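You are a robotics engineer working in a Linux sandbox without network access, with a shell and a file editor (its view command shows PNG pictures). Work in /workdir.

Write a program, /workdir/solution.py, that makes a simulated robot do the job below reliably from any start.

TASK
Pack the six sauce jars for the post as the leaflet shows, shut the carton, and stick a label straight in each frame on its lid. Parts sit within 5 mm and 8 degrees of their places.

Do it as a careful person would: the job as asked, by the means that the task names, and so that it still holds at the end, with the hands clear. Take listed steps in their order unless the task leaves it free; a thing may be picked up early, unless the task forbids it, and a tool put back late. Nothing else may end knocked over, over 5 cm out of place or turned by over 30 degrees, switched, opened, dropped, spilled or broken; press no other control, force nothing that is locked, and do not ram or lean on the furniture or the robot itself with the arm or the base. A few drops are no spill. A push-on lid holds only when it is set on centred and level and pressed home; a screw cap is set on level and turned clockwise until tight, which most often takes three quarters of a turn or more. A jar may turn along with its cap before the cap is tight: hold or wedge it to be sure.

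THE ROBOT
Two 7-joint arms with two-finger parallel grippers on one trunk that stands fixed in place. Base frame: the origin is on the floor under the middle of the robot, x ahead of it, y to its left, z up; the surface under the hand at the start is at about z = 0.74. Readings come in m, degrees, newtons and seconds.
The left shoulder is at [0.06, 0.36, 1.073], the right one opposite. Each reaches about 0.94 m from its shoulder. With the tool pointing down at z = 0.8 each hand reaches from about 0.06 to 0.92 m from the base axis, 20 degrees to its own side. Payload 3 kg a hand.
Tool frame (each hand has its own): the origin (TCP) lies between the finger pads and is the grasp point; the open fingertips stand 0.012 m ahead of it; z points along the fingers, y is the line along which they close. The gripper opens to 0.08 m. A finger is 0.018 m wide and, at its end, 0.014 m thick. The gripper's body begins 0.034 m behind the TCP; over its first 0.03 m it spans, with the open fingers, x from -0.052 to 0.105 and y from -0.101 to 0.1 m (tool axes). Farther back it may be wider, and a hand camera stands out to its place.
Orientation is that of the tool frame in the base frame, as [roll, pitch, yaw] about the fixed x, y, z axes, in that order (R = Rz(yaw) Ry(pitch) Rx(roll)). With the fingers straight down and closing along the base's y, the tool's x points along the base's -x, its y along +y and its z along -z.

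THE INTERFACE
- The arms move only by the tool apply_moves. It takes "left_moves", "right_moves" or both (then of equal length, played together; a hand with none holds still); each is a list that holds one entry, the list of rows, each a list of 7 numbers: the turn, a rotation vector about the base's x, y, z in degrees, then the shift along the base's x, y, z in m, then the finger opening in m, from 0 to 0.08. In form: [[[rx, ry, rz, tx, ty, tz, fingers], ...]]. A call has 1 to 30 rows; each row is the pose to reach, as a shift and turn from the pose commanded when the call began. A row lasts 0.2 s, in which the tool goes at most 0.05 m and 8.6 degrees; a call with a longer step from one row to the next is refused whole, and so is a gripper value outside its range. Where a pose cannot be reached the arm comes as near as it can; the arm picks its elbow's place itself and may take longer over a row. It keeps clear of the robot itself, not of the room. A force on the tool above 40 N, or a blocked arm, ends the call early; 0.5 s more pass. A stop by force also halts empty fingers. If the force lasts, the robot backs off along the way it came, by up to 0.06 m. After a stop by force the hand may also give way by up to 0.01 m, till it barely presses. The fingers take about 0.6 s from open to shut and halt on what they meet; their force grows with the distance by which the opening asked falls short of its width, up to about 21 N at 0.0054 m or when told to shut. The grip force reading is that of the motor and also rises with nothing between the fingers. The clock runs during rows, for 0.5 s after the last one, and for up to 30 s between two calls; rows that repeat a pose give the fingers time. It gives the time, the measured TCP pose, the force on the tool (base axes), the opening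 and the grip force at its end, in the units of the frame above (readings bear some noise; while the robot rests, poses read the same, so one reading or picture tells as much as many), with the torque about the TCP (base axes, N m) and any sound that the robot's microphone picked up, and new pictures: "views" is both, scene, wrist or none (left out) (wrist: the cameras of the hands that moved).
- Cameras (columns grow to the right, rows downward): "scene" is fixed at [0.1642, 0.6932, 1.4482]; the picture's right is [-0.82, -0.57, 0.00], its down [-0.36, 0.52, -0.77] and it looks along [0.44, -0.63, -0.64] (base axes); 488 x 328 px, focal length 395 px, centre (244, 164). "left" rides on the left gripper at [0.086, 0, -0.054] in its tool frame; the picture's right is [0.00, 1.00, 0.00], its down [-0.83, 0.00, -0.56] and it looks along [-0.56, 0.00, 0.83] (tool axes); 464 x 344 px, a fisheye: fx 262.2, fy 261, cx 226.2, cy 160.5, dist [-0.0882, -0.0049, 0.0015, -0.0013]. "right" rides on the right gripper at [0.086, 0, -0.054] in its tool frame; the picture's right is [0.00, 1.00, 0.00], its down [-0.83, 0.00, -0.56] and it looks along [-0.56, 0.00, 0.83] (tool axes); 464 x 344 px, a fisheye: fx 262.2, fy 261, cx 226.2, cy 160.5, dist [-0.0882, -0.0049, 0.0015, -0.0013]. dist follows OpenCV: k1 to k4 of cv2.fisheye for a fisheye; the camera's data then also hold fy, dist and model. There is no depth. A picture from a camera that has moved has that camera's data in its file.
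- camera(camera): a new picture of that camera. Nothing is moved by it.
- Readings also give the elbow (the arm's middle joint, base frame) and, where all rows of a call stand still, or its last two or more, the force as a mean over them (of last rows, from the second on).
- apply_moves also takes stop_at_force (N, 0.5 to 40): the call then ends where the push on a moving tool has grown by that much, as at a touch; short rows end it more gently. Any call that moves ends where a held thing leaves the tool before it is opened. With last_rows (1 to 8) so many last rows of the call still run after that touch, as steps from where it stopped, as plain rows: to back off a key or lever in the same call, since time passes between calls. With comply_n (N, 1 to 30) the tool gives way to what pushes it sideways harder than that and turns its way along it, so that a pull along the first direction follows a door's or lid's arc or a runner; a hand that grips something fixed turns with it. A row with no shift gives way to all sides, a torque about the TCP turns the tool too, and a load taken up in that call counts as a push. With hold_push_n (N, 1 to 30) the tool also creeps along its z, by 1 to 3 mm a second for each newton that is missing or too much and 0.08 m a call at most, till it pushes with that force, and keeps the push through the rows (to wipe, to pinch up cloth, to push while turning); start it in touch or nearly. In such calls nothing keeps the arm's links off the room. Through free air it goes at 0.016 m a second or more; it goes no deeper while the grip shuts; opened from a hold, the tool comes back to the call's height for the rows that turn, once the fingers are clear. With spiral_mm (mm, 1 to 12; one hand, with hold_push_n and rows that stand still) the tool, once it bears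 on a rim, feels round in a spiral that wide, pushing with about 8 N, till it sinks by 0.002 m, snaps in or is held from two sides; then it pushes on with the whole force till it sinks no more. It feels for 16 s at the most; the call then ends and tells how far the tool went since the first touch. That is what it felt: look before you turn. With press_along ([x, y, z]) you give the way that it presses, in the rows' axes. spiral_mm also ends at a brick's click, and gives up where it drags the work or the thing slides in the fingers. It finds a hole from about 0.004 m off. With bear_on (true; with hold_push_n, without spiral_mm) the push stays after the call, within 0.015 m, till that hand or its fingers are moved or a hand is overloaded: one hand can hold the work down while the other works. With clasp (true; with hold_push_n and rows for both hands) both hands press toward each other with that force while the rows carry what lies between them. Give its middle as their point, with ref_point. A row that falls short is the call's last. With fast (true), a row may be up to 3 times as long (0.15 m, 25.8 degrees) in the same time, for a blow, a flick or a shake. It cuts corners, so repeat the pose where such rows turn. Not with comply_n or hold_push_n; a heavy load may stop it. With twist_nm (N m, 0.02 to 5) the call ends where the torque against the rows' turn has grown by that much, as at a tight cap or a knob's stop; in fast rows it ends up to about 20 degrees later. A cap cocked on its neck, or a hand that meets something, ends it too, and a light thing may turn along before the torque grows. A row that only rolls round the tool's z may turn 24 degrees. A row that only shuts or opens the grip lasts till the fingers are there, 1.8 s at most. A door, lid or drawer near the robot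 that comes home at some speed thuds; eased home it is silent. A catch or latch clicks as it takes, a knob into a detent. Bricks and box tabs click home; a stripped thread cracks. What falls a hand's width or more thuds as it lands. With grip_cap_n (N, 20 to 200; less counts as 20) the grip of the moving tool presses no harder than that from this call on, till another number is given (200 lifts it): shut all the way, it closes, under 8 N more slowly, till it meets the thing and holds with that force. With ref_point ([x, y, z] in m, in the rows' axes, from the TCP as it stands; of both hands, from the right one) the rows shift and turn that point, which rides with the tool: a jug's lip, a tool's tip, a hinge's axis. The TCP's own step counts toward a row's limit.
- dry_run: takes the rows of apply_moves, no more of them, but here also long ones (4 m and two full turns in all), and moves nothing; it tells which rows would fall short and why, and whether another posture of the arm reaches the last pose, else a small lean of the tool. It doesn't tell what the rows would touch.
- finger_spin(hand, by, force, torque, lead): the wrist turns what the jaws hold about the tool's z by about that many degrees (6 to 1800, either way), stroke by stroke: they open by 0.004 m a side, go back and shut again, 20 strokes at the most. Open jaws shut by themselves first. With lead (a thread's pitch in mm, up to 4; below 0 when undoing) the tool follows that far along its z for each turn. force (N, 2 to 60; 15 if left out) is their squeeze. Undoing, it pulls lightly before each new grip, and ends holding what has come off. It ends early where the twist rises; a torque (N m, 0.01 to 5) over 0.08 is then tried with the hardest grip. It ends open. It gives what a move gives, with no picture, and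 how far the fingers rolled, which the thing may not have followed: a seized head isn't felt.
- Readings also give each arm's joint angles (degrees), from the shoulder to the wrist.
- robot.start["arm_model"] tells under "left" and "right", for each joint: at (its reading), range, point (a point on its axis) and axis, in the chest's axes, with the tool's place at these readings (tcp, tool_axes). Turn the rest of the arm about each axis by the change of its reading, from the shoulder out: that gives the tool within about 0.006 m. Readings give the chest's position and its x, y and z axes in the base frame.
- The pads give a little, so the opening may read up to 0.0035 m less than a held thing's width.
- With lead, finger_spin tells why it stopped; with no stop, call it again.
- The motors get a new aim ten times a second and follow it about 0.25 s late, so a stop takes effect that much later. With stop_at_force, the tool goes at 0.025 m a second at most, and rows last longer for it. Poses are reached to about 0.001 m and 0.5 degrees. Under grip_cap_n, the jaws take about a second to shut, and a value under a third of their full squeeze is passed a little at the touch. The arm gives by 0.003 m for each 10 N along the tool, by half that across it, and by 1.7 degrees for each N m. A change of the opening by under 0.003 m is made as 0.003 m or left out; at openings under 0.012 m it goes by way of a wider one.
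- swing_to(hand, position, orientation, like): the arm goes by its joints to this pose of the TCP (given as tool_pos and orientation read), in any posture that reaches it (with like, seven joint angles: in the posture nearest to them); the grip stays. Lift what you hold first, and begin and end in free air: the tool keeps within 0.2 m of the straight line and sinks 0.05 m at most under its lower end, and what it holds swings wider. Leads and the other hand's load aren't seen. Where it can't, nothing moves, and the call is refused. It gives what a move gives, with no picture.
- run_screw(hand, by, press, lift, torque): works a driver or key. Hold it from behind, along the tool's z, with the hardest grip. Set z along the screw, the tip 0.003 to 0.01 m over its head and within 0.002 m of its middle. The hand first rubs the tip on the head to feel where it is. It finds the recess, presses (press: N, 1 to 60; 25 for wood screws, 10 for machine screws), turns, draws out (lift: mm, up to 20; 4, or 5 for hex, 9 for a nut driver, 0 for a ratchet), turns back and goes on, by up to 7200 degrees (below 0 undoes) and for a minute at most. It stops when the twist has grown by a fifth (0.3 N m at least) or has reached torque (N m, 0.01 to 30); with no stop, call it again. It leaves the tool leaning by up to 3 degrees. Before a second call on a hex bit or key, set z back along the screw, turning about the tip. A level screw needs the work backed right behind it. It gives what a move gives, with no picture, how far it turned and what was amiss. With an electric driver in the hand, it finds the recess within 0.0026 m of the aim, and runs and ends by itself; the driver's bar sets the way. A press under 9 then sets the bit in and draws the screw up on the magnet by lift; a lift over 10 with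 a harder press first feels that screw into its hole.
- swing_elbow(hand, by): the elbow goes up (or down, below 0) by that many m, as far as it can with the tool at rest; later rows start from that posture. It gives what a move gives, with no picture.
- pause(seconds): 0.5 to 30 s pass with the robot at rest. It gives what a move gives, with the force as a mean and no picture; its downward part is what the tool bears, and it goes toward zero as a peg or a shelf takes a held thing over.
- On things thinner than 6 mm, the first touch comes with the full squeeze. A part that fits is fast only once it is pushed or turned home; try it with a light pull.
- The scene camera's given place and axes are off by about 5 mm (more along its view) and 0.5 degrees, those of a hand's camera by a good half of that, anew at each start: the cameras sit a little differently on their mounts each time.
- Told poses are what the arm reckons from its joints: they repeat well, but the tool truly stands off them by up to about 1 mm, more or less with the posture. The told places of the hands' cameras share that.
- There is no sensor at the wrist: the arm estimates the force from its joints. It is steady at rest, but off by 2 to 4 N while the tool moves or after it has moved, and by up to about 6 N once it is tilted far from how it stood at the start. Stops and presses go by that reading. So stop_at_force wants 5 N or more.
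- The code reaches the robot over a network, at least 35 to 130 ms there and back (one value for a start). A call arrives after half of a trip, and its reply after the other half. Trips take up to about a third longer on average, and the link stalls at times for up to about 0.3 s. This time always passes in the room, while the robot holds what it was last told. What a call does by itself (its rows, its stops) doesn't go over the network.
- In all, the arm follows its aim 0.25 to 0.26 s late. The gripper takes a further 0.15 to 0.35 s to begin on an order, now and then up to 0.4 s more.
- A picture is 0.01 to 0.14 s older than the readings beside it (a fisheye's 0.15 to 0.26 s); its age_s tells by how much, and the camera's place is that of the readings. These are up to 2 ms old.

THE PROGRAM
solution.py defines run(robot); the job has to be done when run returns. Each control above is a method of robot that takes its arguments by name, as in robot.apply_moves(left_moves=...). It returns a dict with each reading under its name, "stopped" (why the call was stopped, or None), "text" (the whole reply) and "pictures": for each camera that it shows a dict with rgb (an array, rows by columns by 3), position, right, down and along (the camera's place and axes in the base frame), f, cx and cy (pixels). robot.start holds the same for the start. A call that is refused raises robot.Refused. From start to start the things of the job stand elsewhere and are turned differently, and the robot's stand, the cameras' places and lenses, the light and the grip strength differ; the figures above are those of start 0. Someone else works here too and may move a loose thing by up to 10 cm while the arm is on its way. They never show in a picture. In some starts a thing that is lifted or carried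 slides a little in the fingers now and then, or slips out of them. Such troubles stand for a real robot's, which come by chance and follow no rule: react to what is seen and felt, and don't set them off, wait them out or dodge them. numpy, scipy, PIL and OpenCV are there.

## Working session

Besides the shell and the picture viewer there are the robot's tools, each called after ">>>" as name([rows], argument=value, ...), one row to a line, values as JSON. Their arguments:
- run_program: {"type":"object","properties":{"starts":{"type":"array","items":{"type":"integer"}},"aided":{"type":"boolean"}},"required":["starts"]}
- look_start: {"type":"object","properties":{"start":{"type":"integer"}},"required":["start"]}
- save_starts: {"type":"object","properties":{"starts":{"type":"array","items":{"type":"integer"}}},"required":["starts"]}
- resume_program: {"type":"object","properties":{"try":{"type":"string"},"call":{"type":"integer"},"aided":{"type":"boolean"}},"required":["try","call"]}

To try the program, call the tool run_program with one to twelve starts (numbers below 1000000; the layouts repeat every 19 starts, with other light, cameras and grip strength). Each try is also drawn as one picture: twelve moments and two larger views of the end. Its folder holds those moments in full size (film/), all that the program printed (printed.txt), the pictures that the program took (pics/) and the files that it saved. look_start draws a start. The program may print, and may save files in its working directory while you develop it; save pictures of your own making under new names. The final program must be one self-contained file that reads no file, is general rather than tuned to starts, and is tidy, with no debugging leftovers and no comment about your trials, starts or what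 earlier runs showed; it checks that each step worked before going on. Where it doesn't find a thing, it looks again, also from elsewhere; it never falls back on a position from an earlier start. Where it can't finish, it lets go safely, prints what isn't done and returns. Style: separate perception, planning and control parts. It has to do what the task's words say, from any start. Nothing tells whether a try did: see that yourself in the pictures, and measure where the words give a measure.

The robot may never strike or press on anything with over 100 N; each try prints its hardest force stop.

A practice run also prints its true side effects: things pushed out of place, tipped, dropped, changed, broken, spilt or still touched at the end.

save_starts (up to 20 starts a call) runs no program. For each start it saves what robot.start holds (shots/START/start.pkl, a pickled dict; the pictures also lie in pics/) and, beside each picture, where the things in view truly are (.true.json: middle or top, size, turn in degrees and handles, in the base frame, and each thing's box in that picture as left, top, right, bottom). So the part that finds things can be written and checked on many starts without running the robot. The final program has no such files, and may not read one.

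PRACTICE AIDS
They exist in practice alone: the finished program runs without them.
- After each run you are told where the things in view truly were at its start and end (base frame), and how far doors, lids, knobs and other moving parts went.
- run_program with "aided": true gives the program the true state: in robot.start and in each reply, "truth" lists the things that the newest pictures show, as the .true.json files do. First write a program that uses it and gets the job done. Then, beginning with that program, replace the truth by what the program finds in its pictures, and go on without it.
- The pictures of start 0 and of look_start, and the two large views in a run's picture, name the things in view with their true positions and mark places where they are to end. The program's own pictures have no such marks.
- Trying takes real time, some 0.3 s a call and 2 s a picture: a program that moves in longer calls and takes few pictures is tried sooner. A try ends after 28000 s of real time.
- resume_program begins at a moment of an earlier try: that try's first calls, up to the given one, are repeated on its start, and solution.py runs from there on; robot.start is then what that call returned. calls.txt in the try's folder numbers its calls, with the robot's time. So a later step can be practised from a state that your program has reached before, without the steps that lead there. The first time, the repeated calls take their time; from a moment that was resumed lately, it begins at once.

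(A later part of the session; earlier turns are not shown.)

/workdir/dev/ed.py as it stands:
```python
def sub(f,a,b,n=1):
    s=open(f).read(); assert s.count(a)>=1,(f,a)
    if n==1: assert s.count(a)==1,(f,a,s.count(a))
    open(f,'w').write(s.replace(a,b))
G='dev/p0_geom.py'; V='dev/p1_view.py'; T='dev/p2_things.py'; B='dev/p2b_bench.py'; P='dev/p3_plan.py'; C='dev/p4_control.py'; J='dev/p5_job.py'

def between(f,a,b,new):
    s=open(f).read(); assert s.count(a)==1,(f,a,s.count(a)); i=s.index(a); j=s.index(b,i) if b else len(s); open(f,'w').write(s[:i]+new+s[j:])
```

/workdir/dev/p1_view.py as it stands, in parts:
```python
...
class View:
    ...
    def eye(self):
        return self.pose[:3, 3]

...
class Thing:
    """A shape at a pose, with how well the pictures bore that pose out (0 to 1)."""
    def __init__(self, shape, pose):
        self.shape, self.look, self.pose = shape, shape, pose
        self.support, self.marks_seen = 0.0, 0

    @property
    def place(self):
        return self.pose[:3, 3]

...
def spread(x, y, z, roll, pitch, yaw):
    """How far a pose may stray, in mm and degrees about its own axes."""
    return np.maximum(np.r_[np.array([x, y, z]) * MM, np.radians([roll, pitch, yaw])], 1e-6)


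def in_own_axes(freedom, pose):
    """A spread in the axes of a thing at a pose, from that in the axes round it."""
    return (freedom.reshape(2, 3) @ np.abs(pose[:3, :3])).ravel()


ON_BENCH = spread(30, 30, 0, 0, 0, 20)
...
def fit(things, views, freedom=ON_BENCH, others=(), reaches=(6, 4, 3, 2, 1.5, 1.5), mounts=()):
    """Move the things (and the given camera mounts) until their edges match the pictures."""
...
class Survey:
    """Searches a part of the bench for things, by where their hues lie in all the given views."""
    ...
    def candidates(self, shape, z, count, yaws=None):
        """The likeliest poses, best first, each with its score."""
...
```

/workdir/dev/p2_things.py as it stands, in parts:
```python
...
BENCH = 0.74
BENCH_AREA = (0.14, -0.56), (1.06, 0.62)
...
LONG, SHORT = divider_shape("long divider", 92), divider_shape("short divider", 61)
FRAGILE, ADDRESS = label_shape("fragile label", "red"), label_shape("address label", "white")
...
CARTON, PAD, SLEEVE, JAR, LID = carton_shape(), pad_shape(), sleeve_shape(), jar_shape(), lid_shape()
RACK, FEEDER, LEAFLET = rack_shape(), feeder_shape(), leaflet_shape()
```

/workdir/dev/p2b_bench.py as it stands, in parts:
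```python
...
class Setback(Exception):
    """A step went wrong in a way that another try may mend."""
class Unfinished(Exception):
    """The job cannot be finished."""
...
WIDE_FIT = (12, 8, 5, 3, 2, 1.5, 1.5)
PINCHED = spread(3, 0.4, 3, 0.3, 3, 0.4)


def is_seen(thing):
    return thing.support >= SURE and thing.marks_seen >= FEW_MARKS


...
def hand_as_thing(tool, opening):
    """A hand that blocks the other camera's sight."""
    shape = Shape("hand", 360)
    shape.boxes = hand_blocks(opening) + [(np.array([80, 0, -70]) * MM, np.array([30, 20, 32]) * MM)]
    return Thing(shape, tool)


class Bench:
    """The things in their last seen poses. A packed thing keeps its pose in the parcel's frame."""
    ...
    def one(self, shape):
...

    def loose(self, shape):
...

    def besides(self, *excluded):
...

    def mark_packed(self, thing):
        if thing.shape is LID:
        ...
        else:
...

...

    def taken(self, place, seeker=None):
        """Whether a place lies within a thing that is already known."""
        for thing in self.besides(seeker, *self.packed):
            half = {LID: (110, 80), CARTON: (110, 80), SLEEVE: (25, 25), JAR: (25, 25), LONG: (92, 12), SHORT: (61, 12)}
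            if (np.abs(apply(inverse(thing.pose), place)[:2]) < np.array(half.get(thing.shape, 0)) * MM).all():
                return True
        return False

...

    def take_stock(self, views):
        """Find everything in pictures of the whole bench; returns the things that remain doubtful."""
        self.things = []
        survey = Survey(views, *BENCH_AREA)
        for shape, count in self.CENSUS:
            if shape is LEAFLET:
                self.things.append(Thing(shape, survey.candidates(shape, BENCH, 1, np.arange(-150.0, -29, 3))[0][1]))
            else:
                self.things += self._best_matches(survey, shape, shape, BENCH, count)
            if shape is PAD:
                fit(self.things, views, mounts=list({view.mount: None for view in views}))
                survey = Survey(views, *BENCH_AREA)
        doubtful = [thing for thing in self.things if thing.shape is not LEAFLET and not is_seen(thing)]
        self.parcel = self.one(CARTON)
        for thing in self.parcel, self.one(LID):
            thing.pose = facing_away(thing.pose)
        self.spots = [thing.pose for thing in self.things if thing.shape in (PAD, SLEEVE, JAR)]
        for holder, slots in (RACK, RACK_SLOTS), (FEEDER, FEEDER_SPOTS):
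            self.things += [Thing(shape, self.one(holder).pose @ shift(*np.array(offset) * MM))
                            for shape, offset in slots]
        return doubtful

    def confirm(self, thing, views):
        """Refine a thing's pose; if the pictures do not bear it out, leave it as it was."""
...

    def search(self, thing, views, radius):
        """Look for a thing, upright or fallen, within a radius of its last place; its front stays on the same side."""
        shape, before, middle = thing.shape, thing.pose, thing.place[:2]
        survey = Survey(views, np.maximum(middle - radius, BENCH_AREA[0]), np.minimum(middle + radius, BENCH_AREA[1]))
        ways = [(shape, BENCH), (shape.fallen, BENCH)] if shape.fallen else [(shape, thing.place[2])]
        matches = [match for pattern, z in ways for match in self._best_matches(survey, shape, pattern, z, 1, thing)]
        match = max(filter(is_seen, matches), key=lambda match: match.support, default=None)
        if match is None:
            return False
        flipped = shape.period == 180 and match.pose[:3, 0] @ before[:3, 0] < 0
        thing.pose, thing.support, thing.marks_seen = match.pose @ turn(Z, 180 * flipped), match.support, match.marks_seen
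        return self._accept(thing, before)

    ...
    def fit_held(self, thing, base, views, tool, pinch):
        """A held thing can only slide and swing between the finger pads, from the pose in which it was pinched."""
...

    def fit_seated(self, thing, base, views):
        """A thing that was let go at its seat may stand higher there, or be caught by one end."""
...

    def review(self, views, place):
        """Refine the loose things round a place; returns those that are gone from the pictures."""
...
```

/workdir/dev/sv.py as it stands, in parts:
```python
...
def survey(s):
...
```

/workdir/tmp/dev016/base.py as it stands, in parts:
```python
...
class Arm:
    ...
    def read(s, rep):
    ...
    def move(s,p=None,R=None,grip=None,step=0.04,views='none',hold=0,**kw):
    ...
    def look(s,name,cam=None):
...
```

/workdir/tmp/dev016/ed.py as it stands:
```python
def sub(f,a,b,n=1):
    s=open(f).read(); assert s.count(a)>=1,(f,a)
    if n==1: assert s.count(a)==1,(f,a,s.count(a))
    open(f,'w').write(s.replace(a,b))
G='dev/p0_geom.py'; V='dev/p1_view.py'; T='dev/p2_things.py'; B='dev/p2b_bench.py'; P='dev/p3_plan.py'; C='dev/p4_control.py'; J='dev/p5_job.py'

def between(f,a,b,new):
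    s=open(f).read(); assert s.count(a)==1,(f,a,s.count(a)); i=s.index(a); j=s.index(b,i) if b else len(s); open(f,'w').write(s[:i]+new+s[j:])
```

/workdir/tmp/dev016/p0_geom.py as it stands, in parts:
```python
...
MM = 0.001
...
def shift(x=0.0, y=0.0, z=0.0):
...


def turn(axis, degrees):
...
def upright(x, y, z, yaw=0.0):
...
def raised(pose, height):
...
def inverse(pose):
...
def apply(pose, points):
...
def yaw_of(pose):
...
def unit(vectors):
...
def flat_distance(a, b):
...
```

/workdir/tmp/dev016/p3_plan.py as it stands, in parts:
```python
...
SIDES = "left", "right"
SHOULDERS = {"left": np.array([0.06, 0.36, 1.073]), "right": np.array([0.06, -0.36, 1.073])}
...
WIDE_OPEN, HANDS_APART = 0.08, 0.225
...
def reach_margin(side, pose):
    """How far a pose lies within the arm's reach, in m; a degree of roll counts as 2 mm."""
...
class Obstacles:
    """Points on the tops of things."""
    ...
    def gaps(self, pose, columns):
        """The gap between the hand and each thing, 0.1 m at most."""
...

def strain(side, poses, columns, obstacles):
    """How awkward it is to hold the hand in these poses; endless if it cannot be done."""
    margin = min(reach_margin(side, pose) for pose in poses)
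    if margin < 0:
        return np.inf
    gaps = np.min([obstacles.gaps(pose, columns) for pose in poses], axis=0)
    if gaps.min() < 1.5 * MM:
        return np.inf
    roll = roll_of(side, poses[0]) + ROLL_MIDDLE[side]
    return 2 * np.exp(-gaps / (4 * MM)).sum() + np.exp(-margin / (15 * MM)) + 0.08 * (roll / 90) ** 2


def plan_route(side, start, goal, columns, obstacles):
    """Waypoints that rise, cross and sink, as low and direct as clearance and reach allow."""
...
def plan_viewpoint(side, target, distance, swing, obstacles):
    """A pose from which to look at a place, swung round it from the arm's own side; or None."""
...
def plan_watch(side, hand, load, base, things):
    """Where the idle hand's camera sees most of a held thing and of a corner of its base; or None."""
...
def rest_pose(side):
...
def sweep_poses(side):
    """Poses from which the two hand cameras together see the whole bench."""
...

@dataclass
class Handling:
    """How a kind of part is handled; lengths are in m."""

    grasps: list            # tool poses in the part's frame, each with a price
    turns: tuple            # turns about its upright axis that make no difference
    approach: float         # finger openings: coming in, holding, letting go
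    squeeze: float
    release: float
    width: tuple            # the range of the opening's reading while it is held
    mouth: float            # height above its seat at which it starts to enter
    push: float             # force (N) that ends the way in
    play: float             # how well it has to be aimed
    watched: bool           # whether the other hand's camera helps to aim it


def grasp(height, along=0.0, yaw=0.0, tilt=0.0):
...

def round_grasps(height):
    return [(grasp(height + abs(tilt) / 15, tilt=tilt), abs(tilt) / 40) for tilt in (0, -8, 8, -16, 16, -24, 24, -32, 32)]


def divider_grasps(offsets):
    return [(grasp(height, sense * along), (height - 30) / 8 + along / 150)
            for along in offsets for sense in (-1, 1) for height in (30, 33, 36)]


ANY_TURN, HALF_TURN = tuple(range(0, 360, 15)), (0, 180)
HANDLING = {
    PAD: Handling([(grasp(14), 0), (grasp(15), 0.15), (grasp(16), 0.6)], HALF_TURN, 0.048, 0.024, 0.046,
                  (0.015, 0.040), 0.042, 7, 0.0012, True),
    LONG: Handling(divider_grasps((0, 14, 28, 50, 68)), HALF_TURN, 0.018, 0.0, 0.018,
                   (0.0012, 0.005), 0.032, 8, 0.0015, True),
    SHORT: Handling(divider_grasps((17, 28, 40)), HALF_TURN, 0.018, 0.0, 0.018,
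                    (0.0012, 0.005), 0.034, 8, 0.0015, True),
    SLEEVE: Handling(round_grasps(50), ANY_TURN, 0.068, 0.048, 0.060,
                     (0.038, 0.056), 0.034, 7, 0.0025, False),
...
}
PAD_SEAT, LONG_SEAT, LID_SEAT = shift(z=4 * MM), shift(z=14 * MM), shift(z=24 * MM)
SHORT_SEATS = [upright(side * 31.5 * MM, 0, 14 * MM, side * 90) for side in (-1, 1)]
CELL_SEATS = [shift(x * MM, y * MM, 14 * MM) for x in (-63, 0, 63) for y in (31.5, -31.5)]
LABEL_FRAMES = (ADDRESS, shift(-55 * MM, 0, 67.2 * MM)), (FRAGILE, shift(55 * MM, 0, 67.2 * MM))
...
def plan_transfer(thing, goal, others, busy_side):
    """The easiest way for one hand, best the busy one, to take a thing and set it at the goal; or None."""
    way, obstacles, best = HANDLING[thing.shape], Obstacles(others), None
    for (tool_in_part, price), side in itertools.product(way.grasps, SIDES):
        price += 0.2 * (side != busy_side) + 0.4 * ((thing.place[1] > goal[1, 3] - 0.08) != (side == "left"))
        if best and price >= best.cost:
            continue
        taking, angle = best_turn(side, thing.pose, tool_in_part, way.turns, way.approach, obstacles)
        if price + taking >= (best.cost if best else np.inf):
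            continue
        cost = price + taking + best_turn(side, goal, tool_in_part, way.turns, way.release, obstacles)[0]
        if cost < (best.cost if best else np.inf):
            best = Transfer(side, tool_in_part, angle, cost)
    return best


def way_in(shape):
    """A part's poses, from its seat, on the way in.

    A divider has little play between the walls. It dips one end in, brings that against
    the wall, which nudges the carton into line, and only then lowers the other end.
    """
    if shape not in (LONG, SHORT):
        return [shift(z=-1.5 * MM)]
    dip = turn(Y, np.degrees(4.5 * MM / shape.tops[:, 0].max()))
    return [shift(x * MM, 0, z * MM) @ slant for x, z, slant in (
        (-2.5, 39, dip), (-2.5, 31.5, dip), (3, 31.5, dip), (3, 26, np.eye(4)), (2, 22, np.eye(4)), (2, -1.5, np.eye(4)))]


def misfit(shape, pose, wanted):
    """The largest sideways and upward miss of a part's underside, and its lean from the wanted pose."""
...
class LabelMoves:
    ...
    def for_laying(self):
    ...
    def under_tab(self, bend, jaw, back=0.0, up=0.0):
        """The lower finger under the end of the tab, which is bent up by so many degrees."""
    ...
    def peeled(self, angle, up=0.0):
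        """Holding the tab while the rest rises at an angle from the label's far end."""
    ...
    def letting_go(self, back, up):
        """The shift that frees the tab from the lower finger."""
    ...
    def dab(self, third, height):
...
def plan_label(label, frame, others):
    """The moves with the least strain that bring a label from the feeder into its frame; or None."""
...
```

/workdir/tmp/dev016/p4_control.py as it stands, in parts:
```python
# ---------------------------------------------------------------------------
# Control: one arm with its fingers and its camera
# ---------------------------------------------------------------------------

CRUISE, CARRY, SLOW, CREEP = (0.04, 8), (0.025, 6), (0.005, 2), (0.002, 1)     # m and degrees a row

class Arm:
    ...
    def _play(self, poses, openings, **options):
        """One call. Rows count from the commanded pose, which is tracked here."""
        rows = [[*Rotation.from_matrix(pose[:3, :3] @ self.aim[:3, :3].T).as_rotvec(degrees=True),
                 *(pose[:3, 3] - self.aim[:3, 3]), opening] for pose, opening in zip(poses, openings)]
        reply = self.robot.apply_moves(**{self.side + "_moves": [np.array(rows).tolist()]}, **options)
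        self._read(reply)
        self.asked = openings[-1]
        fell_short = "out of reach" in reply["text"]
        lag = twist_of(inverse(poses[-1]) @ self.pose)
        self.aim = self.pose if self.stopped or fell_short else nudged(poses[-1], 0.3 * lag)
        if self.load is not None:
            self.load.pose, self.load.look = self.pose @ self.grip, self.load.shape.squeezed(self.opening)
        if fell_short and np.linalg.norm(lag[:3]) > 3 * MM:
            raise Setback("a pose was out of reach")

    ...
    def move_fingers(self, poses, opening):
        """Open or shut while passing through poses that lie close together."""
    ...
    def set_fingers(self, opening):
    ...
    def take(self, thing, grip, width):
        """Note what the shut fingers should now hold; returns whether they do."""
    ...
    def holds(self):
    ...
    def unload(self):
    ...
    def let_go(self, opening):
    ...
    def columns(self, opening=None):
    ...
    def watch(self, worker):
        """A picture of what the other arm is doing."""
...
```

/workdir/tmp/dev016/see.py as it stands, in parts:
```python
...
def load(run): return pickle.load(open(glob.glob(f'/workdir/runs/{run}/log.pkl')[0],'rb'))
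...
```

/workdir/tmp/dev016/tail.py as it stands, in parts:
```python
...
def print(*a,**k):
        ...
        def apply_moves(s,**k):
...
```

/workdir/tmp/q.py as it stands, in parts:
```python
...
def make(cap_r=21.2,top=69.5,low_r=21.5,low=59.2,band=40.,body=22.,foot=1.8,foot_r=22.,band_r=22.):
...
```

View /workdir/start0/pics/000_scene.png

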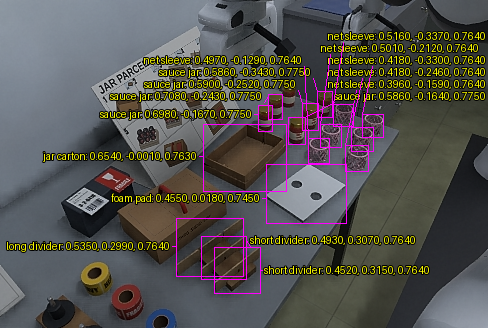

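```bash
cd /workdir; python3 - <<'E'
exec(open('dev/ed.py').read())
# ---------- perception
sub(V,'''        self.support, self.marks_seen = 0.0, 0

    @property
    def place(self):''','''        self.support, self.marks_seen = 0.0, 0
        self.level = pose[2, 3]     # the height at which it was first found

    @property
    def place(self):''')
sub(B,'''PINCHED = spread(3, 0.4, 3, 0.3, 3, 0.4)
''','''PINCHED, ASKEW = spread(3, 0.4, 3, 0.3, 3, 0.4), spread(30, 30, 8, 10, 10, 20)
PERCHES = BENCH + np.array([47, 66, 84]) * MM       # heights at which a falling thing may be caught by others
FOOTPRINTS = {LID: (110, 80), CARTON: (110, 80), SLEEVE: (25, 25), JAR: (25, 25), LONG: (92, 12), SHORT: (61, 12)}
''')
between(B,'    def taken(self, place','    def take_stock','''    def note_fall(self, thing, source):
        """Guess where a thing that slipped came to rest: back at its source, or on the bench below it."""
        near = flat_distance(thing.pose, source) < 0.03
        thing.pose = source if near else upright(*thing.place[:2], BENCH, yaw_of(thing.pose))

    def taken(self, place, seeker=None):
        """Whether a place lies within a thing that is already known."""
        for thing in self.besides(seeker, *(self.packed if seeker is self.parcel else ())):
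            local = apply(inverse(thing.pose), place)
            if (np.abs(local[:2]) < np.array(FOOTPRINTS.get(thing.shape, 0)) * MM).all():
                if local[2] < thing.shape.tops[:, 2].max() - 10 * MM:
                    return True
        return False

    def _best_matches(self, survey, shape, pattern, z, count, seeker=None, freedom=ON_BENCH):
        """Things of a shape where a pattern of hues fits best, ranked by hues and edges together."""
        found = [(score, pose) for score, pose in survey.candidates(pattern, z, count + 30)
                 if not self.taken(pose[:3, 3], seeker)][:count + 2]
        ranked = []
        for score, pose in found:
            guesses = [Thing(shape, pose @ guess) for guess in pattern.guesses]
            for thing in guesses:
                fit([thing], survey.views, in_own_axes(freedom, thing.pose), self.besides(seeker))
            best = max(guesses, key=lambda thing: thing.support)
            ranked.append((score + 0.5 * best.support, best))
        return [thing for _, thing in sorted(ranked, key=lambda pair: -pair[0])[:count]]

''')
between(B,'    def search(self','        flipped =','''    def search(self, thing, views, radius, perched=False):
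        """Look for a thing, upright or fallen, within a radius of its last place; its front stays on the same side."""
        shape, before, middle = thing.shape, thing.pose, thing.place[:2]
        survey = Survey(views, np.maximum(middle - radius, BENCH_AREA[0]), np.minimum(middle + radius, BENCH_AREA[1]))
        levels, freedom = (PERCHES, ASKEW) if perched else ([thing.level], ON_BENCH)
        matches = [match for pattern in (shape, shape.fallen) if pattern for z in levels
                   for match in self._best_matches(survey, shape, pattern, z, 1, thing, freedom)
                   if is_seen(match) and not self.taken(match.place, thing)]
        if not matches:
            return False
        match = max(matches, key=lambda match: match.support)
''')
# ---------- planning
sub(P,'''def strain(side, poses, columns, obstacles):
    """How awkward it is to hold the hand in these poses; endless if it cannot be done."""
    margin = min(reach_margin(side, pose) for pose in poses)
    if margin < 0:
        return np.inf
''','''def height_over_bench(pose, columns):
    lowest = columns[:, [0, 1, 4]] @ pose[2, :3] - columns[:, 2:4] @ np.abs(pose[2, :2])
    return pose[2, 3] + lowest.min() - BENCH


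def strain(side, poses, columns, obstacles):
    """How awkward it is to hold the hand in these poses; endless if it cannot be done."""
    margin = min(reach_margin(side, pose) for pose in poses)
    if margin < 0 or min(height_over_bench(pose, columns) for pose in poses) < 1.5 * MM:
        return np.inf
''')
sub(P,'''    return 2 * np.exp(-gaps / (4 * MM)).sum() + np.exp(-margin / (15 * MM)) + 0.08 * (roll / 90) ** 2
''','''    pointing, outward = poses[0][:2, 2], unit(poses[0][:2, 3] - SHOULDERS[side][:2])
    leaning = (pointing @ pointing) ** 2 * (2.5 - 2 * unit(pointing) @ outward)
    return 2 * np.exp(-gaps / (4 * MM)).sum() + np.exp(-margin / (15 * MM)) + 0.08 * (roll / 90) ** 2 + leaning
''')
sub(P,'''    watched: bool           # whether the other hand's camera helps to aim it
''','''    watched: bool           # whether the other hand's camera helps to aim it
    drop: float = 0.0       # it is let go so much higher, where the fingers cannot follow
''')
between(P,'def round_grasps','def divider_grasps','''def round_grasps(height, extra=0.0):
    return [(grasp(height + abs(tilt) / 15, tilt=tilt), extra + abs(tilt) / 40)
            for tilt in (0, -8, 8, -16, 16, -24, 24, -32, 32)]


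def righting_grasps(height):
    """From the side, for standing up a round part that has fallen over."""
    return [(grasp(height, tilt=tilt), 6 + abs(tilt - 62) / 20) for tilt in (62, 52, 72)]


''')
between(P,'    SLEEVE: Handling(','PAD_SEAT,','''    SLEEVE: Handling(round_grasps(45) + round_grasps(50, 1.0) + righting_grasps(38), ANY_TURN, 0.068, 0.048, 0.060,
                     (0.038, 0.056), 0.034, 7, 0.0025, False, 0.005),
    JAR: Handling(round_grasps(63) + righting_grasps(48), ANY_TURN, 0.060, 0.030, 0.054,
                  (0.038, 0.047), 0.048, 7, 0.0015, False),
    LID: Handling([(grasp(94, yaw=yaw), 0) for yaw in (90, -90)], (0,), 0.040, 0.0, 0.040,
                  (0.007, 0.014), 0.022, 15, 0.0010, True),
}
''')
sub(P,'''@dataclass
class Transfer:''','''@dataclass(eq=False)
class Seat:
    """Where a part belongs, in the frame of the thing that takes it."""

    base: Thing
    offset: np.ndarray

    @property
    def pose(self):
        return self.base.pose @ self.offset


@dataclass
class Transfer:''')
sub(P,'''        cost = price + taking + best_turn(side, goal, tool_in_part, way.turns, way.release, obstacles)[0]
''','''        leaving, _ = best_turn(side, raised(goal, way.drop), tool_in_part, way.turns, way.release, obstacles)
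        cost = price + taking + leaving
''')
sub(P,'''def way_in(shape):''','''def plan_stopover(thing, goal, others, spots, busy_side):
    """The best free spot at which to stand a thing that no hand can bring to its goal at once; or None."""
    obstacles, options = Obstacles(others), []
    footprint = np.array([[0, 0, *thing.shape.tops[:, :2].max(axis=0), 0.2]])
    for spot in spots:
        if obstacles.gaps(spot, footprint).min() > 8 * MM:
            first = plan_transfer(thing, spot, others, busy_side)
            second = first and plan_transfer(Thing(thing.shape, spot), goal, others, first.side)
            if second:
                options.append((first.cost + second.cost, spot))
    return min(options, key=lambda option: option[0])[1] if options else None


def way_in(shape):''')
sub(P,'''        return [shift(z=-1.5 * MM)]''','''        return [shift(z=HANDLING[shape].drop - 1.5 * MM)]''')
# ---------- control
sub(C,'# Control: one arm with its fingers and its camera','# Control 1: one arm with its fingers and its camera')
sub(C,'''        reply = self.robot.apply_moves(**{self.side + "_moves": [np.array(rows).tolist()]}, **options)
''','''        try:
            reply = self.robot.apply_moves(**{self.side + "_moves": [np.array(rows).tolist()]}, **options)
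        except self.robot.Refused as refusal:
            raise Setback(f"a move was refused ({refusal})") from refusal
''')
E
cat > dev/p5_job.py <<'E'


# ---------------------------------------------------------------------------
# Control 2: both arms, getting about the bench and looking at it
# ---------------------------------------------------------------------------

TRIES = 6
LOOK_HEIGHT = BENCH + 0.125


class Hands:
    """One arm is busy at a time. The other one rests, or watches it with its camera."""

    def __init__(self, robot, bench):
        self.arms, self.bench = {side: Arm(robot, side) for side in SIDES}, bench
        self.busy, self.idle = self.arms.values()
        self.watching = False

    @property
    def loaded(self):
        """The arm that holds something, or None."""
        return next((arm for arm in self.arms.values() if arm.load is not None), None)

    def travel(self, arm, goal, opening=WIDE_OPEN):
        """Go by a clear way; empty fingers take the given opening."""
        opening = opening if arm.load is None else None
        obstacles = Obstacles(self.bench.besides(arm.load))
        route = plan_route(arm.side, arm.aim, goal, arm.columns(opening), obstacles)
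        arm.move(*route, pace=CRUISE if arm.load is None else CARRY, opening=opening)

    def use(self, side):
        """The arm on this side, once the other one is out of its way."""
        if side != self.busy.side:
            self.busy, self.idle = self.idle, self.busy
        self.watching = False
        if np.abs(self.idle.aim - rest_pose(self.idle.side)).max() > 0.02:
            self.travel(self.idle, rest_pose(self.idle.side))
        return self.busy

    def set_down(self, pose):
        """Stand the held thing at a pose, and rise."""
        arm = self.use(self.loaded.side)
        thing, tool = arm.load, pose @ inverse(arm.grip)
        self.travel(arm, raised(tool, 0.05))
        arm.move(raised(tool, 0.015), raised(tool, -0.001), pace=SLOW, guard=7)
        arm.let_go(min(arm.opening + 0.018, WIDE_OPEN))
        thing.pose = pose
        arm.move(raised(arm.aim, 0.07), pace=RISE)

    def back_off(self, arm):
        """Rise clear with what is still held, or with open fingers."""
        for _ in range(2):
            with contextlib.suppress(Setback):
                if arm.load is not None and not arm.holds():
                    self.bench.note_fall(arm.load, arm.source)
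                    arm.unload()
                if arm.load is None and arm.opening < 0.05:
                    arm.set_fingers(arm.opening + 0.014)
                arm.move(raised(arm.pose, max(LOOK_HEIGHT - arm.pose[2, 3], 0.01)), pace=SLOW)
                return

    @contextlib.contextmanager
    def recovering(self):
        """A setback ends the block, and leaves the hands ready for another try."""
        try:
            yield
        except Setback as setback:
            print(f"Setback: {setback}.")
            for arm in self.busy, self.idle:
                self.back_off(arm)

    def withdraw(self):
        """Put back whatever is still held, and take both hands clear."""
        for _ in range(TRIES):
            with self.recovering():
                if self.loaded:
                    self.set_down(self.loaded.source)
                self.use(self.busy.side)
                self.use(self.idle.side)
                return

    def views(self):
        return [self.busy.look()] + ([self.idle.watch(self.busy)] if self.watching else [])

    def view_of(self, place, distance, swing):
        """A list with one picture of a place, or with none if the busy arm cannot get there."""
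        arm = self.use(self.busy.side)
        pose = plan_viewpoint(arm.side, place, distance, swing, Obstacles(self.bench.besides(arm.load)))
        if pose is None:
            return []
        self.travel(arm, pose)
        return [arm.look()]

    def sweep(self):
        """Pictures of the whole bench, as far as empty hands can take them."""
        views = []
        for side in (side for side in SIDES if self.arms[side].load is None):
            arm = self.use(side)
            for pose in sweep_poses(side):
                self.travel(arm, pose)
                views.append(arm.look())
        return views

    def post_watcher(self):
        """Bring the idle hand's camera to where it sees the busy hand's load over the parcel."""
        hand = hand_as_thing(self.busy.pose, self.busy.opening)
        pose = plan_watch(self.idle.side, hand, self.busy.load, self.bench.parcel, self.bench.things)
        if pose is not None:
            self.watching = True
            with contextlib.suppress(Setback):      # a view from short of that pose will do
                self.travel(self.idle, pose)

    def take_stock(self):
        """Find all things of the job, with closer looks at doubtful ones."""
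        views = self.sweep()
        for _ in range(3):
            doubtful = self.bench.take_stock(views)
            if not doubtful:
                break
            for thing in doubtful[:3]:
                self.use(min(SIDES, key=lambda side: abs(np.linalg.norm(thing.place - SHOULDERS[side]) - 0.55)))
                views += self.view_of(thing.place, 0.28, 0)

    def calibrate(self, side):
        """Learn how a hand's camera sits, from pictures of the foam pad taken from three sides."""
        pad, mount = self.bench.one(PAD), self.arms[side].mount
        for _ in range(TRIES):
            with self.recovering():
                self.use(side)
                views = [view for swing in (-70, 0, 70) for view in self.view_of(pad.place, 0.22, swing)]
                before = pad.pose, mount.pose
                fit([pad], views, others=self.bench.things, reaches=WIDE_FIT, mounts=[mount])
                if pad.support > 0.85:
                    return
                pad.pose, mount.pose = before
                self.locate(pad)
        raise Unfinished(f"the {side} camera could not be calibrated")

    def locate(self, thing):
        """Find a thing from where the busy arm is, else from elsewhere. Returns the picture if the first one did."""
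        bench, view, views = self.bench, self.busy.look(), []
        if bench.confirm(thing, [view]) or bench.search(thing, [view], 0.15):
            return view
        for swing in (0, -60, 60):
            fresh = self.view_of(thing.place, 0.30, swing)
            if fresh and (bench.confirm(thing, fresh) or bench.search(thing, fresh, 0.22)):
                return None
            views += fresh
        if (views and bench.search(thing, views, 0.15, perched=True)) or bench.search(thing, self.sweep(), 1.0):
            return None
        raise Unfinished(f"the {thing.shape.name} cannot be found")

    def locate_parcel(self):
        """Find the parcel under the held thing; returns the pictures that show it."""
        parcel, views = self.bench.parcel, self.views()
        if self.bench.confirm(parcel, views) or self.bench.search(parcel, views, 0.15):
            return views
        self.use(self.idle.side)
        self.locate(parcel)
        raise Setback(f"the {parcel.shape.name} was hidden or has been moved")


# ---------------------------------------------------------------------------
# Control 3: bringing parts to their seats
# ---------------------------------------------------------------------------

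class Packer:
    def __init__(self, hands):
        self.hands, self.bench = hands, hands.bench

    def plan(self, part, goal):
        return plan_transfer(part, goal, self.bench.besides(part), self.hands.busy.side)

    def next_part(self, shape, goal):
        """The loose part that lies in or on the parcel, else the nearest one that a hand can bring to the goal."""
        def distance(part):
            return flat_distance(part.pose, self.bench.parcel.pose)

        parts = sorted(self.bench.loose(shape), key=distance)
        return next((part for part in parts if distance(part) < 0.11 or self.plan(part, goal)), parts[0])

    def approach(self, part, goal):
        """Bring a hand over a part, for a grasp that also suits its goal; returns the grasp and a picture."""
        view = None
        for _ in range(TRIES):
            plan = self.plan(part, goal)
            if plan is None:
                break
            arm, tool = self.hands.use(plan.side), part.pose @ turn(Z, plan.turn) @ plan.grasp
            above = raised(tool, max(LOOK_HEIGHT - tool[2, 3], 0.06))
            if view is not None and flat_distance(arm.pose, above) < 0.02 and (arm.pose[:3, 0] @ above[:3, 0]) > 0.8:
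                part.pose = part.pose @ turn(Z, plan.turn)
                arm.move(above, raised(tool, 0.032), pace=CARRY)
                return plan.grasp, view
            self.hands.travel(arm, above, HANDLING[part.shape].approach)
            view = self.hands.locate(part)
            for moved in self.bench.review([view], part.place) if view else []:
                with contextlib.suppress(Unfinished):
                    self.hands.locate(moved)
        raise Setback(f"the {part.shape.name} is not where the hand can take it")

    def pick(self, part, goal):
        """Take a part and lift it a little."""
        tool_in_part, view = self.approach(part, goal)
        arm, way = self.hands.busy, HANDLING[part.shape]
        before, views = part.pose, [arm.look()]
        if not self.bench.confirm(part, views) or flat_distance(before, part.pose) > 4 * MM:
            raise Setback(f"the {part.shape.name} is no longer under the hand")
        self.bench.confirm(part, views + [view])
        tool = part.pose @ tool_in_part
        if not arm.move(raised(tool, 0.030), tool, pace=SLOW, guard=7):
            raise Setback(f"the fingers met something at the {part.shape.name}")
        arm.set_fingers(way.squeeze)
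        if not arm.take(part, inverse(tool_in_part), way.width):
            raise Setback(f"the fingers did not get hold of the {part.shape.name}")
        arm.move(raised(arm.aim, 0.02), pace=SLOW)

    def best_turn(self, goal):
        """The turn that the held part best has at a goal."""
        arm = self.hands.busy
        way = HANDLING[arm.load.shape]
        cost, angle = best_turn(arm.side, raised(goal, way.drop), inverse(arm.grip), way.turns, way.release,
                                Obstacles(self.bench.besides(arm.load)))
        if not np.isfinite(cost):
            raise Setback(f"the hand cannot bring the {arm.load.shape.name} to its place")
        return turn(Z, angle)

    def fetch(self, part, goal):
        """Take a part in a grasp that suits its goal. A fallen or distant one is first stood on a free spot."""
        if self.plan(part, goal) is None:
            spot = plan_stopover(part, goal, self.bench.besides(part), self.bench.spots, self.hands.busy.side)
            if spot is None:
                raise Unfinished(f"no hand can bring the {part.shape.name} to its place")
            self.pick(part, spot)
            self.hands.set_down(spot @ self.best_turn(spot))
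        self.pick(part, goal)

    def carry(self, seat, watched):
        """Bring the held part high over its seat; returns its turn there."""
        arm = self.hands.use(self.hands.loaded.side)
        turned = self.best_turn(seat.pose)
        tops = [apply(thing.pose, thing.shape.tops)[:, 2].max() for thing in self.bench.packed]
        over = raised(seat.pose @ turned, max([*tops, BENCH + 0.064]) + 0.016 - seat.pose[2, 3])
        self.hands.travel(arm, over @ inverse(arm.grip))
        if watched:
            self.hands.post_watcher()
        return turned

    def aim(self, seat, watched):
        """Bring the held part right over the mouth of its seat, by pictures that show both; returns its turn."""
        turned, arm = self.carry(seat, watched), self.hands.busy
        part, way = arm.load, HANDLING[arm.load.shape]
        for attempt in range(8):
            views = self.hands.locate_parcel()
            if not self.bench.fit_held(part, seat.base, views, arm.pose, arm.pinch):
                raise Setback(f"the {part.shape.name} cannot be seen over its place")
            arm.grip = inverse(arm.pose) @ part.pose
            over = raised(seat.pose @ turned, way.mouth + 0.006)
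            aside, high, lean = misfit(part.shape, part.pose, over)
            if aside < way.play * (1 + attempt / 4) and high < 4 * MM and lean < 2:
                return turned
            if aside > 15 * MM and attempt < 2:
                turned = self.carry(seat, watched)
            elif not arm.move(*(raised(over, up) @ inverse(arm.grip) for up in (max(high, 0) / 2, 0)), pace=SLOW, guard=7):
                break
        raise Setback(f"the {part.shape.name} cannot be lined up with its place")

    def insert(self, seat, watched):
        """Lower the held part till it is home, let go and rise."""
        turned, arm = self.aim(seat, watched), self.hands.busy
        part, way = arm.load, HANDLING[arm.load.shape]
        path = [seat.pose @ step @ turned @ inverse(arm.grip) for step in way_in(part.shape)]
        arm.move(*path, pace=CREEP, guard=way.push)
        short = arm.pose[2, 3] - path[-1][2, 3]
        if short > 5 * MM:
            arm.move(raised(arm.pose, way.mouth + 0.012 - short), pace=SLOW)
            raise Setback(f"the {part.shape.name} does not go in")
        arm.let_go(way.release)
        arm.move(raised(arm.aim, 0.06), pace=RISE)

    def sits(self, part, seat):
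        """Whether a part that left the fingers sits in its seat; in doubt, it is looked at from the sides too."""
        if flat_distance(part.pose, seat.pose) > 0.03:
            return False
        turned = turn(Z, 180 * (part.pose[:3, 0] @ seat.pose[:3, 0] < 0))
        views = self.hands.views()
        for swing in (None, -50, 50):
            if swing is not None:
                views += self.hands.view_of(seat.pose[:3, 3] + 0.04 * Z, 0.22, swing)
            part.pose = seat.pose @ turned
            if self.bench.confirm(self.bench.parcel, views) and part.shape is not LID:
                part.pose = seat.pose @ turned
            seen = self.bench.fit_seated(part, seat.base, views)
            aside, high, lean = misfit(part.shape, part.pose, seat.pose @ turned)
            if seen and aside < 4 * MM and high < 4 * MM and lean < 6:
                part.pose = upright(*part.place[:2], seat.pose[2, 3], yaw_of(part.pose))
                return True
        return False

    def pack_one(self, shape, seats):
        """Put a part in the first of the free seats; returns the seat in which it is then seen."""
        hands = self.hands
        for attempt in range(TRIES):
            with hands.recovering():
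                if hands.loaded and attempt % 3 == 2:
                    hands.set_down(hands.loaded.source)
                if not hands.loaded:
                    part = self.next_part(shape, seats[0].pose)
                    self.fetch(part, seats[0].pose)
                self.insert(seats[0], HANDLING[shape].watched or attempt > 0)
            with hands.recovering():
                if not hands.loaded:
                    seat = min(seats, key=lambda seat: flat_distance(seat.pose, part.pose))
                    if self.sits(part, seat):
                        self.bench.mark_packed(part)
                        return seat
                    hands.locate(part)
        raise Unfinished(f"the {shape.name} could not be put in its place")

    def pack(self, shape, seats):
        while seats:
            filled = self.pack_one(shape, seats)
            seats = [seat for seat in seats if seat is not filled]


# ---------------------------------------------------------------------------
# Control 4: sticking labels
# ---------------------------------------------------------------------------

class Labeller:
    def __init__(self, hands):
        self.hands, self.bench = hands, hands.bench

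    def approach(self, label, frame):
        """Bring a hand over the label's tab; returns the moves that it is to make."""
        others = [thing for thing in self.bench.things if thing.shape not in (FEEDER, ADDRESS, FRAGILE)]
        for _ in range(TRIES):
            moves = plan_label(label, frame.pose, others)
            if moves is None:
                raise Unfinished(f"no hand can reach the {label.shape.name}")
            arm, before = self.hands.use(moves.side), label.pose
            self.hands.travel(arm, label.pose @ moves.under_tab(0, moves.JAW, 14, 50), moves.JAW * MM)
            if self.hands.locate(label) and flat_distance(before, label.pose) < 6 * MM:
                return moves
        raise Setback(f"the {label.shape.name} does not stay in one place")

    def pinch_tab(self, label, moves):
        """Bend the tab up with the lower finger and shut the fingers on it; returns whether they hold it."""
        arm, bend = self.hands.busy, moves.slope - 10

        def under(*how):
            return label.pose @ moves.under_tab(*how)

        if not arm.move(*(under(0, moves.JAW, back, up) for back, up in ((14, 45), (14, 0), (2, 0))), pace=SLOW, guard=7):
            return False
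        arm.move(*(under(angle, moves.JAW) for angle in np.arange(10, bend + 1, 5)), pace=(0.003, 2))
        arm.move_fingers([under(bend + more, gap) for more, gap in ((2, 36), (4, 28), (5, 20), (5, 20))], 0.02)
        arm.move_fingers([under(bend + more, gap) for more, gap in ((7, 10), (10, 0), (10, 0), (10, 0))], 0.0)
        arm.set_fingers(0.0)
        return arm.take(label, moves.grip, (0.0002, 0.002))

    def peel(self, label, frame):
        """Take a label off the feeder; returns the moves for laying it."""
        moves = self.approach(label, frame)
        arm, start = self.hands.busy, label.pose
        if not self.pinch_tab(label, moves):
            arm.set_fingers(max(arm.asked, 0.014))
            arm.move(shift(*(-0.025 * start[:3, 1])) @ arm.aim, pace=SLOW)
            raise Setback(f"the fingers did not get hold of the {label.shape.name}")
        arm.move(*(start @ moves.peeled(angle) for angle in np.arange(10, moves.slope + 1, 5)),
                 start @ moves.peeled(moves.slope, 30), pace=PEEL)
        return moves.for_laying()

    def aim(self, frame, moves):
        """Bring the held label over its frame; returns the change of the tool's poses that makes up for any slide."""
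        arm = self.hands.use(self.hands.loaded.side)
        label, before = arm.load, frame.pose
        self.hands.travel(arm, frame.pose @ moves.peeled(moves.slope, 24))
        self.hands.post_watcher()
        views = self.hands.locate_parcel()
        if flat_distance(before, frame.pose) > 15 * MM:
            raise Setback("the parcel has been moved")
        self.bench.fit_held(label, frame.base, views, arm.pose, arm.pinch)
        arm.grip = inverse(arm.pose) @ label.pose
        return arm.pinch @ inverse(arm.grip)

    def lay(self, frame, moves):
        """Set the label's far end down, roll the rest onto the lid, and draw the fingers off its tab."""
        slide, arm = self.aim(frame, moves), self.hands.busy
        way = [moves.peeled(moves.slope, up) for up in (16, 0)] + [moves.peeled(angle) for angle in (55, 45, 35, 25, 15, 8)]
        arm.move(*(frame.pose @ pose @ slide for pose in way), pace=PEEL)
        arm.move(frame.pose @ moves.peeled(0, -4) @ slide, pace=(0.001, 1), guard=7)
        pressed = inverse(frame.pose) @ arm.pose
        arm.unload()
        arm.move(arm.aim)
        arm.move_fingers([frame.pose @ moves.letting_go(0, 0) @ pressed] * 3, 0.014)
        arm.move(frame.pose @ moves.letting_go(10, 4) @ pressed, pace=CREEP)
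        arm.move(*(frame.pose @ moves.letting_go(30, up) @ pressed for up in (12, 45)), pace=PEEL)

    def press_on(self, label, frame, moves):
        """Press each third of a laid label down with the fingertips; returns whether it is then seen in its frame."""
        arm = self.hands.busy
        for third in (1, 0, -1):
            arm.move(frame.pose @ moves.dab(third, 25), frame.pose @ moves.dab(third, 6), pace=CARRY, opening=0.0)
            arm.move(frame.pose @ moves.dab(third, -6), pace=CREEP, guard=10)
            arm.move(frame.pose @ moves.dab(third, 25), pace=SLOW)
        arm.move(frame.pose @ moves.dab(0, 60), pace=CARRY)
        views = self.hands.views()
        self.bench.confirm(frame.base, views)
        label.pose = frame.pose
        seen = self.bench.confirm(label, views)
        return seen and flat_distance(label.pose, frame.pose) < 5 * MM and abs(yaw_of(inverse(frame.pose) @ label.pose)) < 8

    def stick(self, shape, frame):
        """Returns whether the label is seen straight in its frame."""
        hands, label = self.hands, self.bench.one(shape)
        for _ in range(TRIES):
            with hands.recovering():
                if not hands.loaded:
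                    moves = self.peel(label, frame)
                self.lay(frame, moves)
            if not hands.loaded and flat_distance(label.pose, frame.pose) < 0.04:
                break
        else:
            raise Unfinished(f"the {shape.name} could not be brought to its frame")
        straight = False
        for _ in range(2):
            with hands.recovering():
                straight = straight or self.press_on(label, frame, moves)
        self.bench.mark_packed(label)
        return straight


# ---------------------------------------------------------------------------
# The job
# ---------------------------------------------------------------------------

def leaflet_steps(hands, flaws):
    """Does the job; yields the name of each step before it begins."""
    bench, packer, labeller = hands.bench, Packer(hands), Labeller(hands)
    yield "finding the things"
    hands.take_stock()
    for side in reversed(SIDES):
        hands.calibrate(side)
    for step, shape, offsets in (("the foam pad", PAD, [PAD_SEAT]), ("the long divider", LONG, [LONG_SEAT]),
                                 ("the short dividers", SHORT, SHORT_SEATS), ("the net sleeves", SLEEVE, CELL_SEATS)):
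        yield step
        packer.pack(shape, [Seat(bench.parcel, offset) for offset in offsets])
    yield "the jars"
    packer.pack(JAR, [Seat(thing, np.eye(4)) for thing in bench.packed if thing.shape is SLEEVE])
    yield "the lid"
    packer.pack(LID, [Seat(bench.parcel, LID_SEAT)])
    for shape, offset in LABEL_FRAMES:
        yield f"the {shape.name}"
        if not labeller.stick(shape, Seat(bench.parcel, offset)):
            flaws.append(f"the {shape.name} is not seen straight in its frame")


def run(robot):
    hands, step, flaws = Hands(robot, Bench()), None, []
    try:
        for step in leaflet_steps(hands, flaws):
            print(f"Step: {step}.")
    except (Setback, Unfinished) as trouble:
        flaws.append(f"{step} and what follows, as {trouble}")
    hands.withdraw()
    print(f"Not done: {'; '.join(flaws)}." if flaws else "The parcel is packed, shut and labelled.")
E
python3 - <<'E'
exec(open('/workdir/dev/ed.py').read())
import os; os.chdir('/workdir')
sub(C,'''CRUISE, CARRY, SLOW, CREEP = (0.04, 8), (0.025, 6), (0.005, 2), (0.002, 1)     # m and degrees a row''','''CRUISE, CARRY = (0.04, 8), (0.025, 6)       # paces, in m and degrees a row
RISE, SLOW, PEEL, CREEP = (0.008, 2), (0.005, 2), (0.004, 2), (0.002, 1)''')
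E
grep -n "label" runs/016_start1/trace.txt | grep confirm; grep -n "label" runs/016_start7/trace.txt | grep confirm; python3 dev/t10.py label 016_start1 016_start7 015_start0 015_start5 2>&1 | tail; grep -n "misfit.*insert<pack" runs/016_start[17]/trace.txt | grep -v "aim<" | awk '{print $3,$4,$(NF-12),$(NF-11),$(NF-10),$(NF-9),$(NF-8),$(NF-7)}' | head -40
```

```text
673:    confirm address label -> True sup 0.69/49 [943.5 321.1 826.0 | 0.0 -0.0 -92.2] moved [0.8 -1.4 0.0 | 0.0 -0.0 -0.2]
704:    confirm address label -> True sup 1.00/54 [718.3 -13.3 831.2 | -0.0 -0.0 179.8] moved [0.1 2.7 0.0 | -0.0 -0.0 -0.0]
709:    confirm fragile label -> True sup 1.00/51 [946.4 241.3 826.0 | 0.0 -0.0 -91.1] moved [0.5 4.3 0.0 | 0.0 -0.0 0.9]
742:    confirm fragile label -> True sup 1.00/67 [607.7 -9.8 831.2 | -0.0 0.0 179.5] moved [0.7 -0.4 0.0 | -0.0 0.0 -0.3]
703:    confirm address label -> True sup 1.00/52 [767.4 508.6 826.0 | 0.0 0.0 -90.5] moved [-2.7 -0.9 0.0 | -0.0 -0.0 0.0]
735:    confirm address label -> True sup 1.00/60 [557.1 203.4 831.2 | -0.0 -0.0 -83.0] moved [0.8 -1.1 0.0 | -0.0 -0.0 0.2]
740:    confirm fragile label -> True sup 1.00/52 [767.4 428.7 826.0 | 0.0 0.0 -90.5] moved [-2.7 -0.2 -0.0 | -0.0 -0.0 -0.0]
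772:    confirm fragile label -> True sup 1.00/75 [571.7 95.0 831.2 | 0.0 0.0 -83.5] moved [0.2 0.7 -0.0 | 0.0 0.0 -0.2]
start1 123 address True 0.93/44 c0.72 slide [0.1 0.1 4.6] [ 0.  -1.4  0.1] err [nan nan nan] tilt 65.0 vs 0 0.1s
start1 128 fragile True 1.00/45 c0.73 slide [ 1.   0.  -0.1] [ 0.  -0.6 -0. ] err [nan nan nan] tilt 65.2 vs 0 0.1s
start7 128 address True 0.90/39 c0.75 slide [-2.2 -0.   2.6] [ 0.1  1.2 -0.2] err [nan nan nan] tilt 65.2 vs 0 0.1s
start7 133 fragile True 0.92/39 c0.82 slide [-0.4 -0.   1.9] [ 0.1  0.2 -0. ] err [nan nan nan] tilt 65.3 vs 0 0.1s
foam pad aside 0.2 high 0.2 lean 0.1
long divider aside 0.3 high 0.2 lean 0.6
short divider aside 1.0 high 0.6 lean 0.7
short divider aside 1.6 high 0.9 lean 0.9
net sleeve aside 0.5 high 0.7 lean 0.3
net sleeve aside 0.7 high 1.4 lean 0.8
net sleeve aside 0.8 high 0.9 lean 0.3
net sleeve aside 0.5 high 0.9 lean 0.6
net sleeve aside 0.9 high 1.0 lean 0.4
net sleeve aside 0.3 high 0.6 lean 0.3
sauce jar aside 0.0 high -0.8 lean 0.8
sauce jar aside 0.8 high -0.9 lean 1.0
sauce jar aside 0.2 high -0.2 lean 1.0
sauce jar aside 0.3 high -0.2 lean 1.2
sauce jar aside 0.4 high -0.3 lean 1.1
sauce jar aside 0.3 high -0.1 lean 1.5
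sauce jar aside 0.9 high -0.3 lean 0.5
lid insert<pack<g aside 0.6 high 0.4 lean 0.2
foam pad aside 0.5 high 0.3 lean 0.3
long divider aside 0.3 high 0.6 lean 0.6
short divider aside 1.2 high 0.4 lean 1.1
short divider aside 2.2 high 0.5 lean 0.5
net sleeve aside 1.3 high 0.2 lean 0.6
net sleeve aside 0.1 high 0.8 lean 0.2
net sleeve aside 0.9 high 0.5 lean 0.4
net sleeve aside 1.3 high 0.7 lean 0.1
net sleeve aside 0.6 high 0.7 lean 0.4
net sleeve aside 0.9 high 0.9 lean 0.3
sauce jar aside 0.6 high -0.7 lean 0.8
sauce jar aside 0.5 high -0.8 lean 0.8
sauce jar aside 0.5 high -0.5 lean 0.4
sauce jar aside 0.4 high -0.9 lean 0.5
sauce jar aside 0.3 high -0.8 lean 0.5
sauce jar aside 0.8 high -0.2 lean 0.7
sauce jar aside 0.8 high -0.8 lean 1.0
sauce jar aside 0.5 high -0.4 lean 0.7
lid insert<pack<g aside 1.1 high 0.1 lean 0.3
```

```bash
cd /workdir; python3 dev/see.py 016_start7 2 128 129 133 134 && echo ok
```

```text
ok
```

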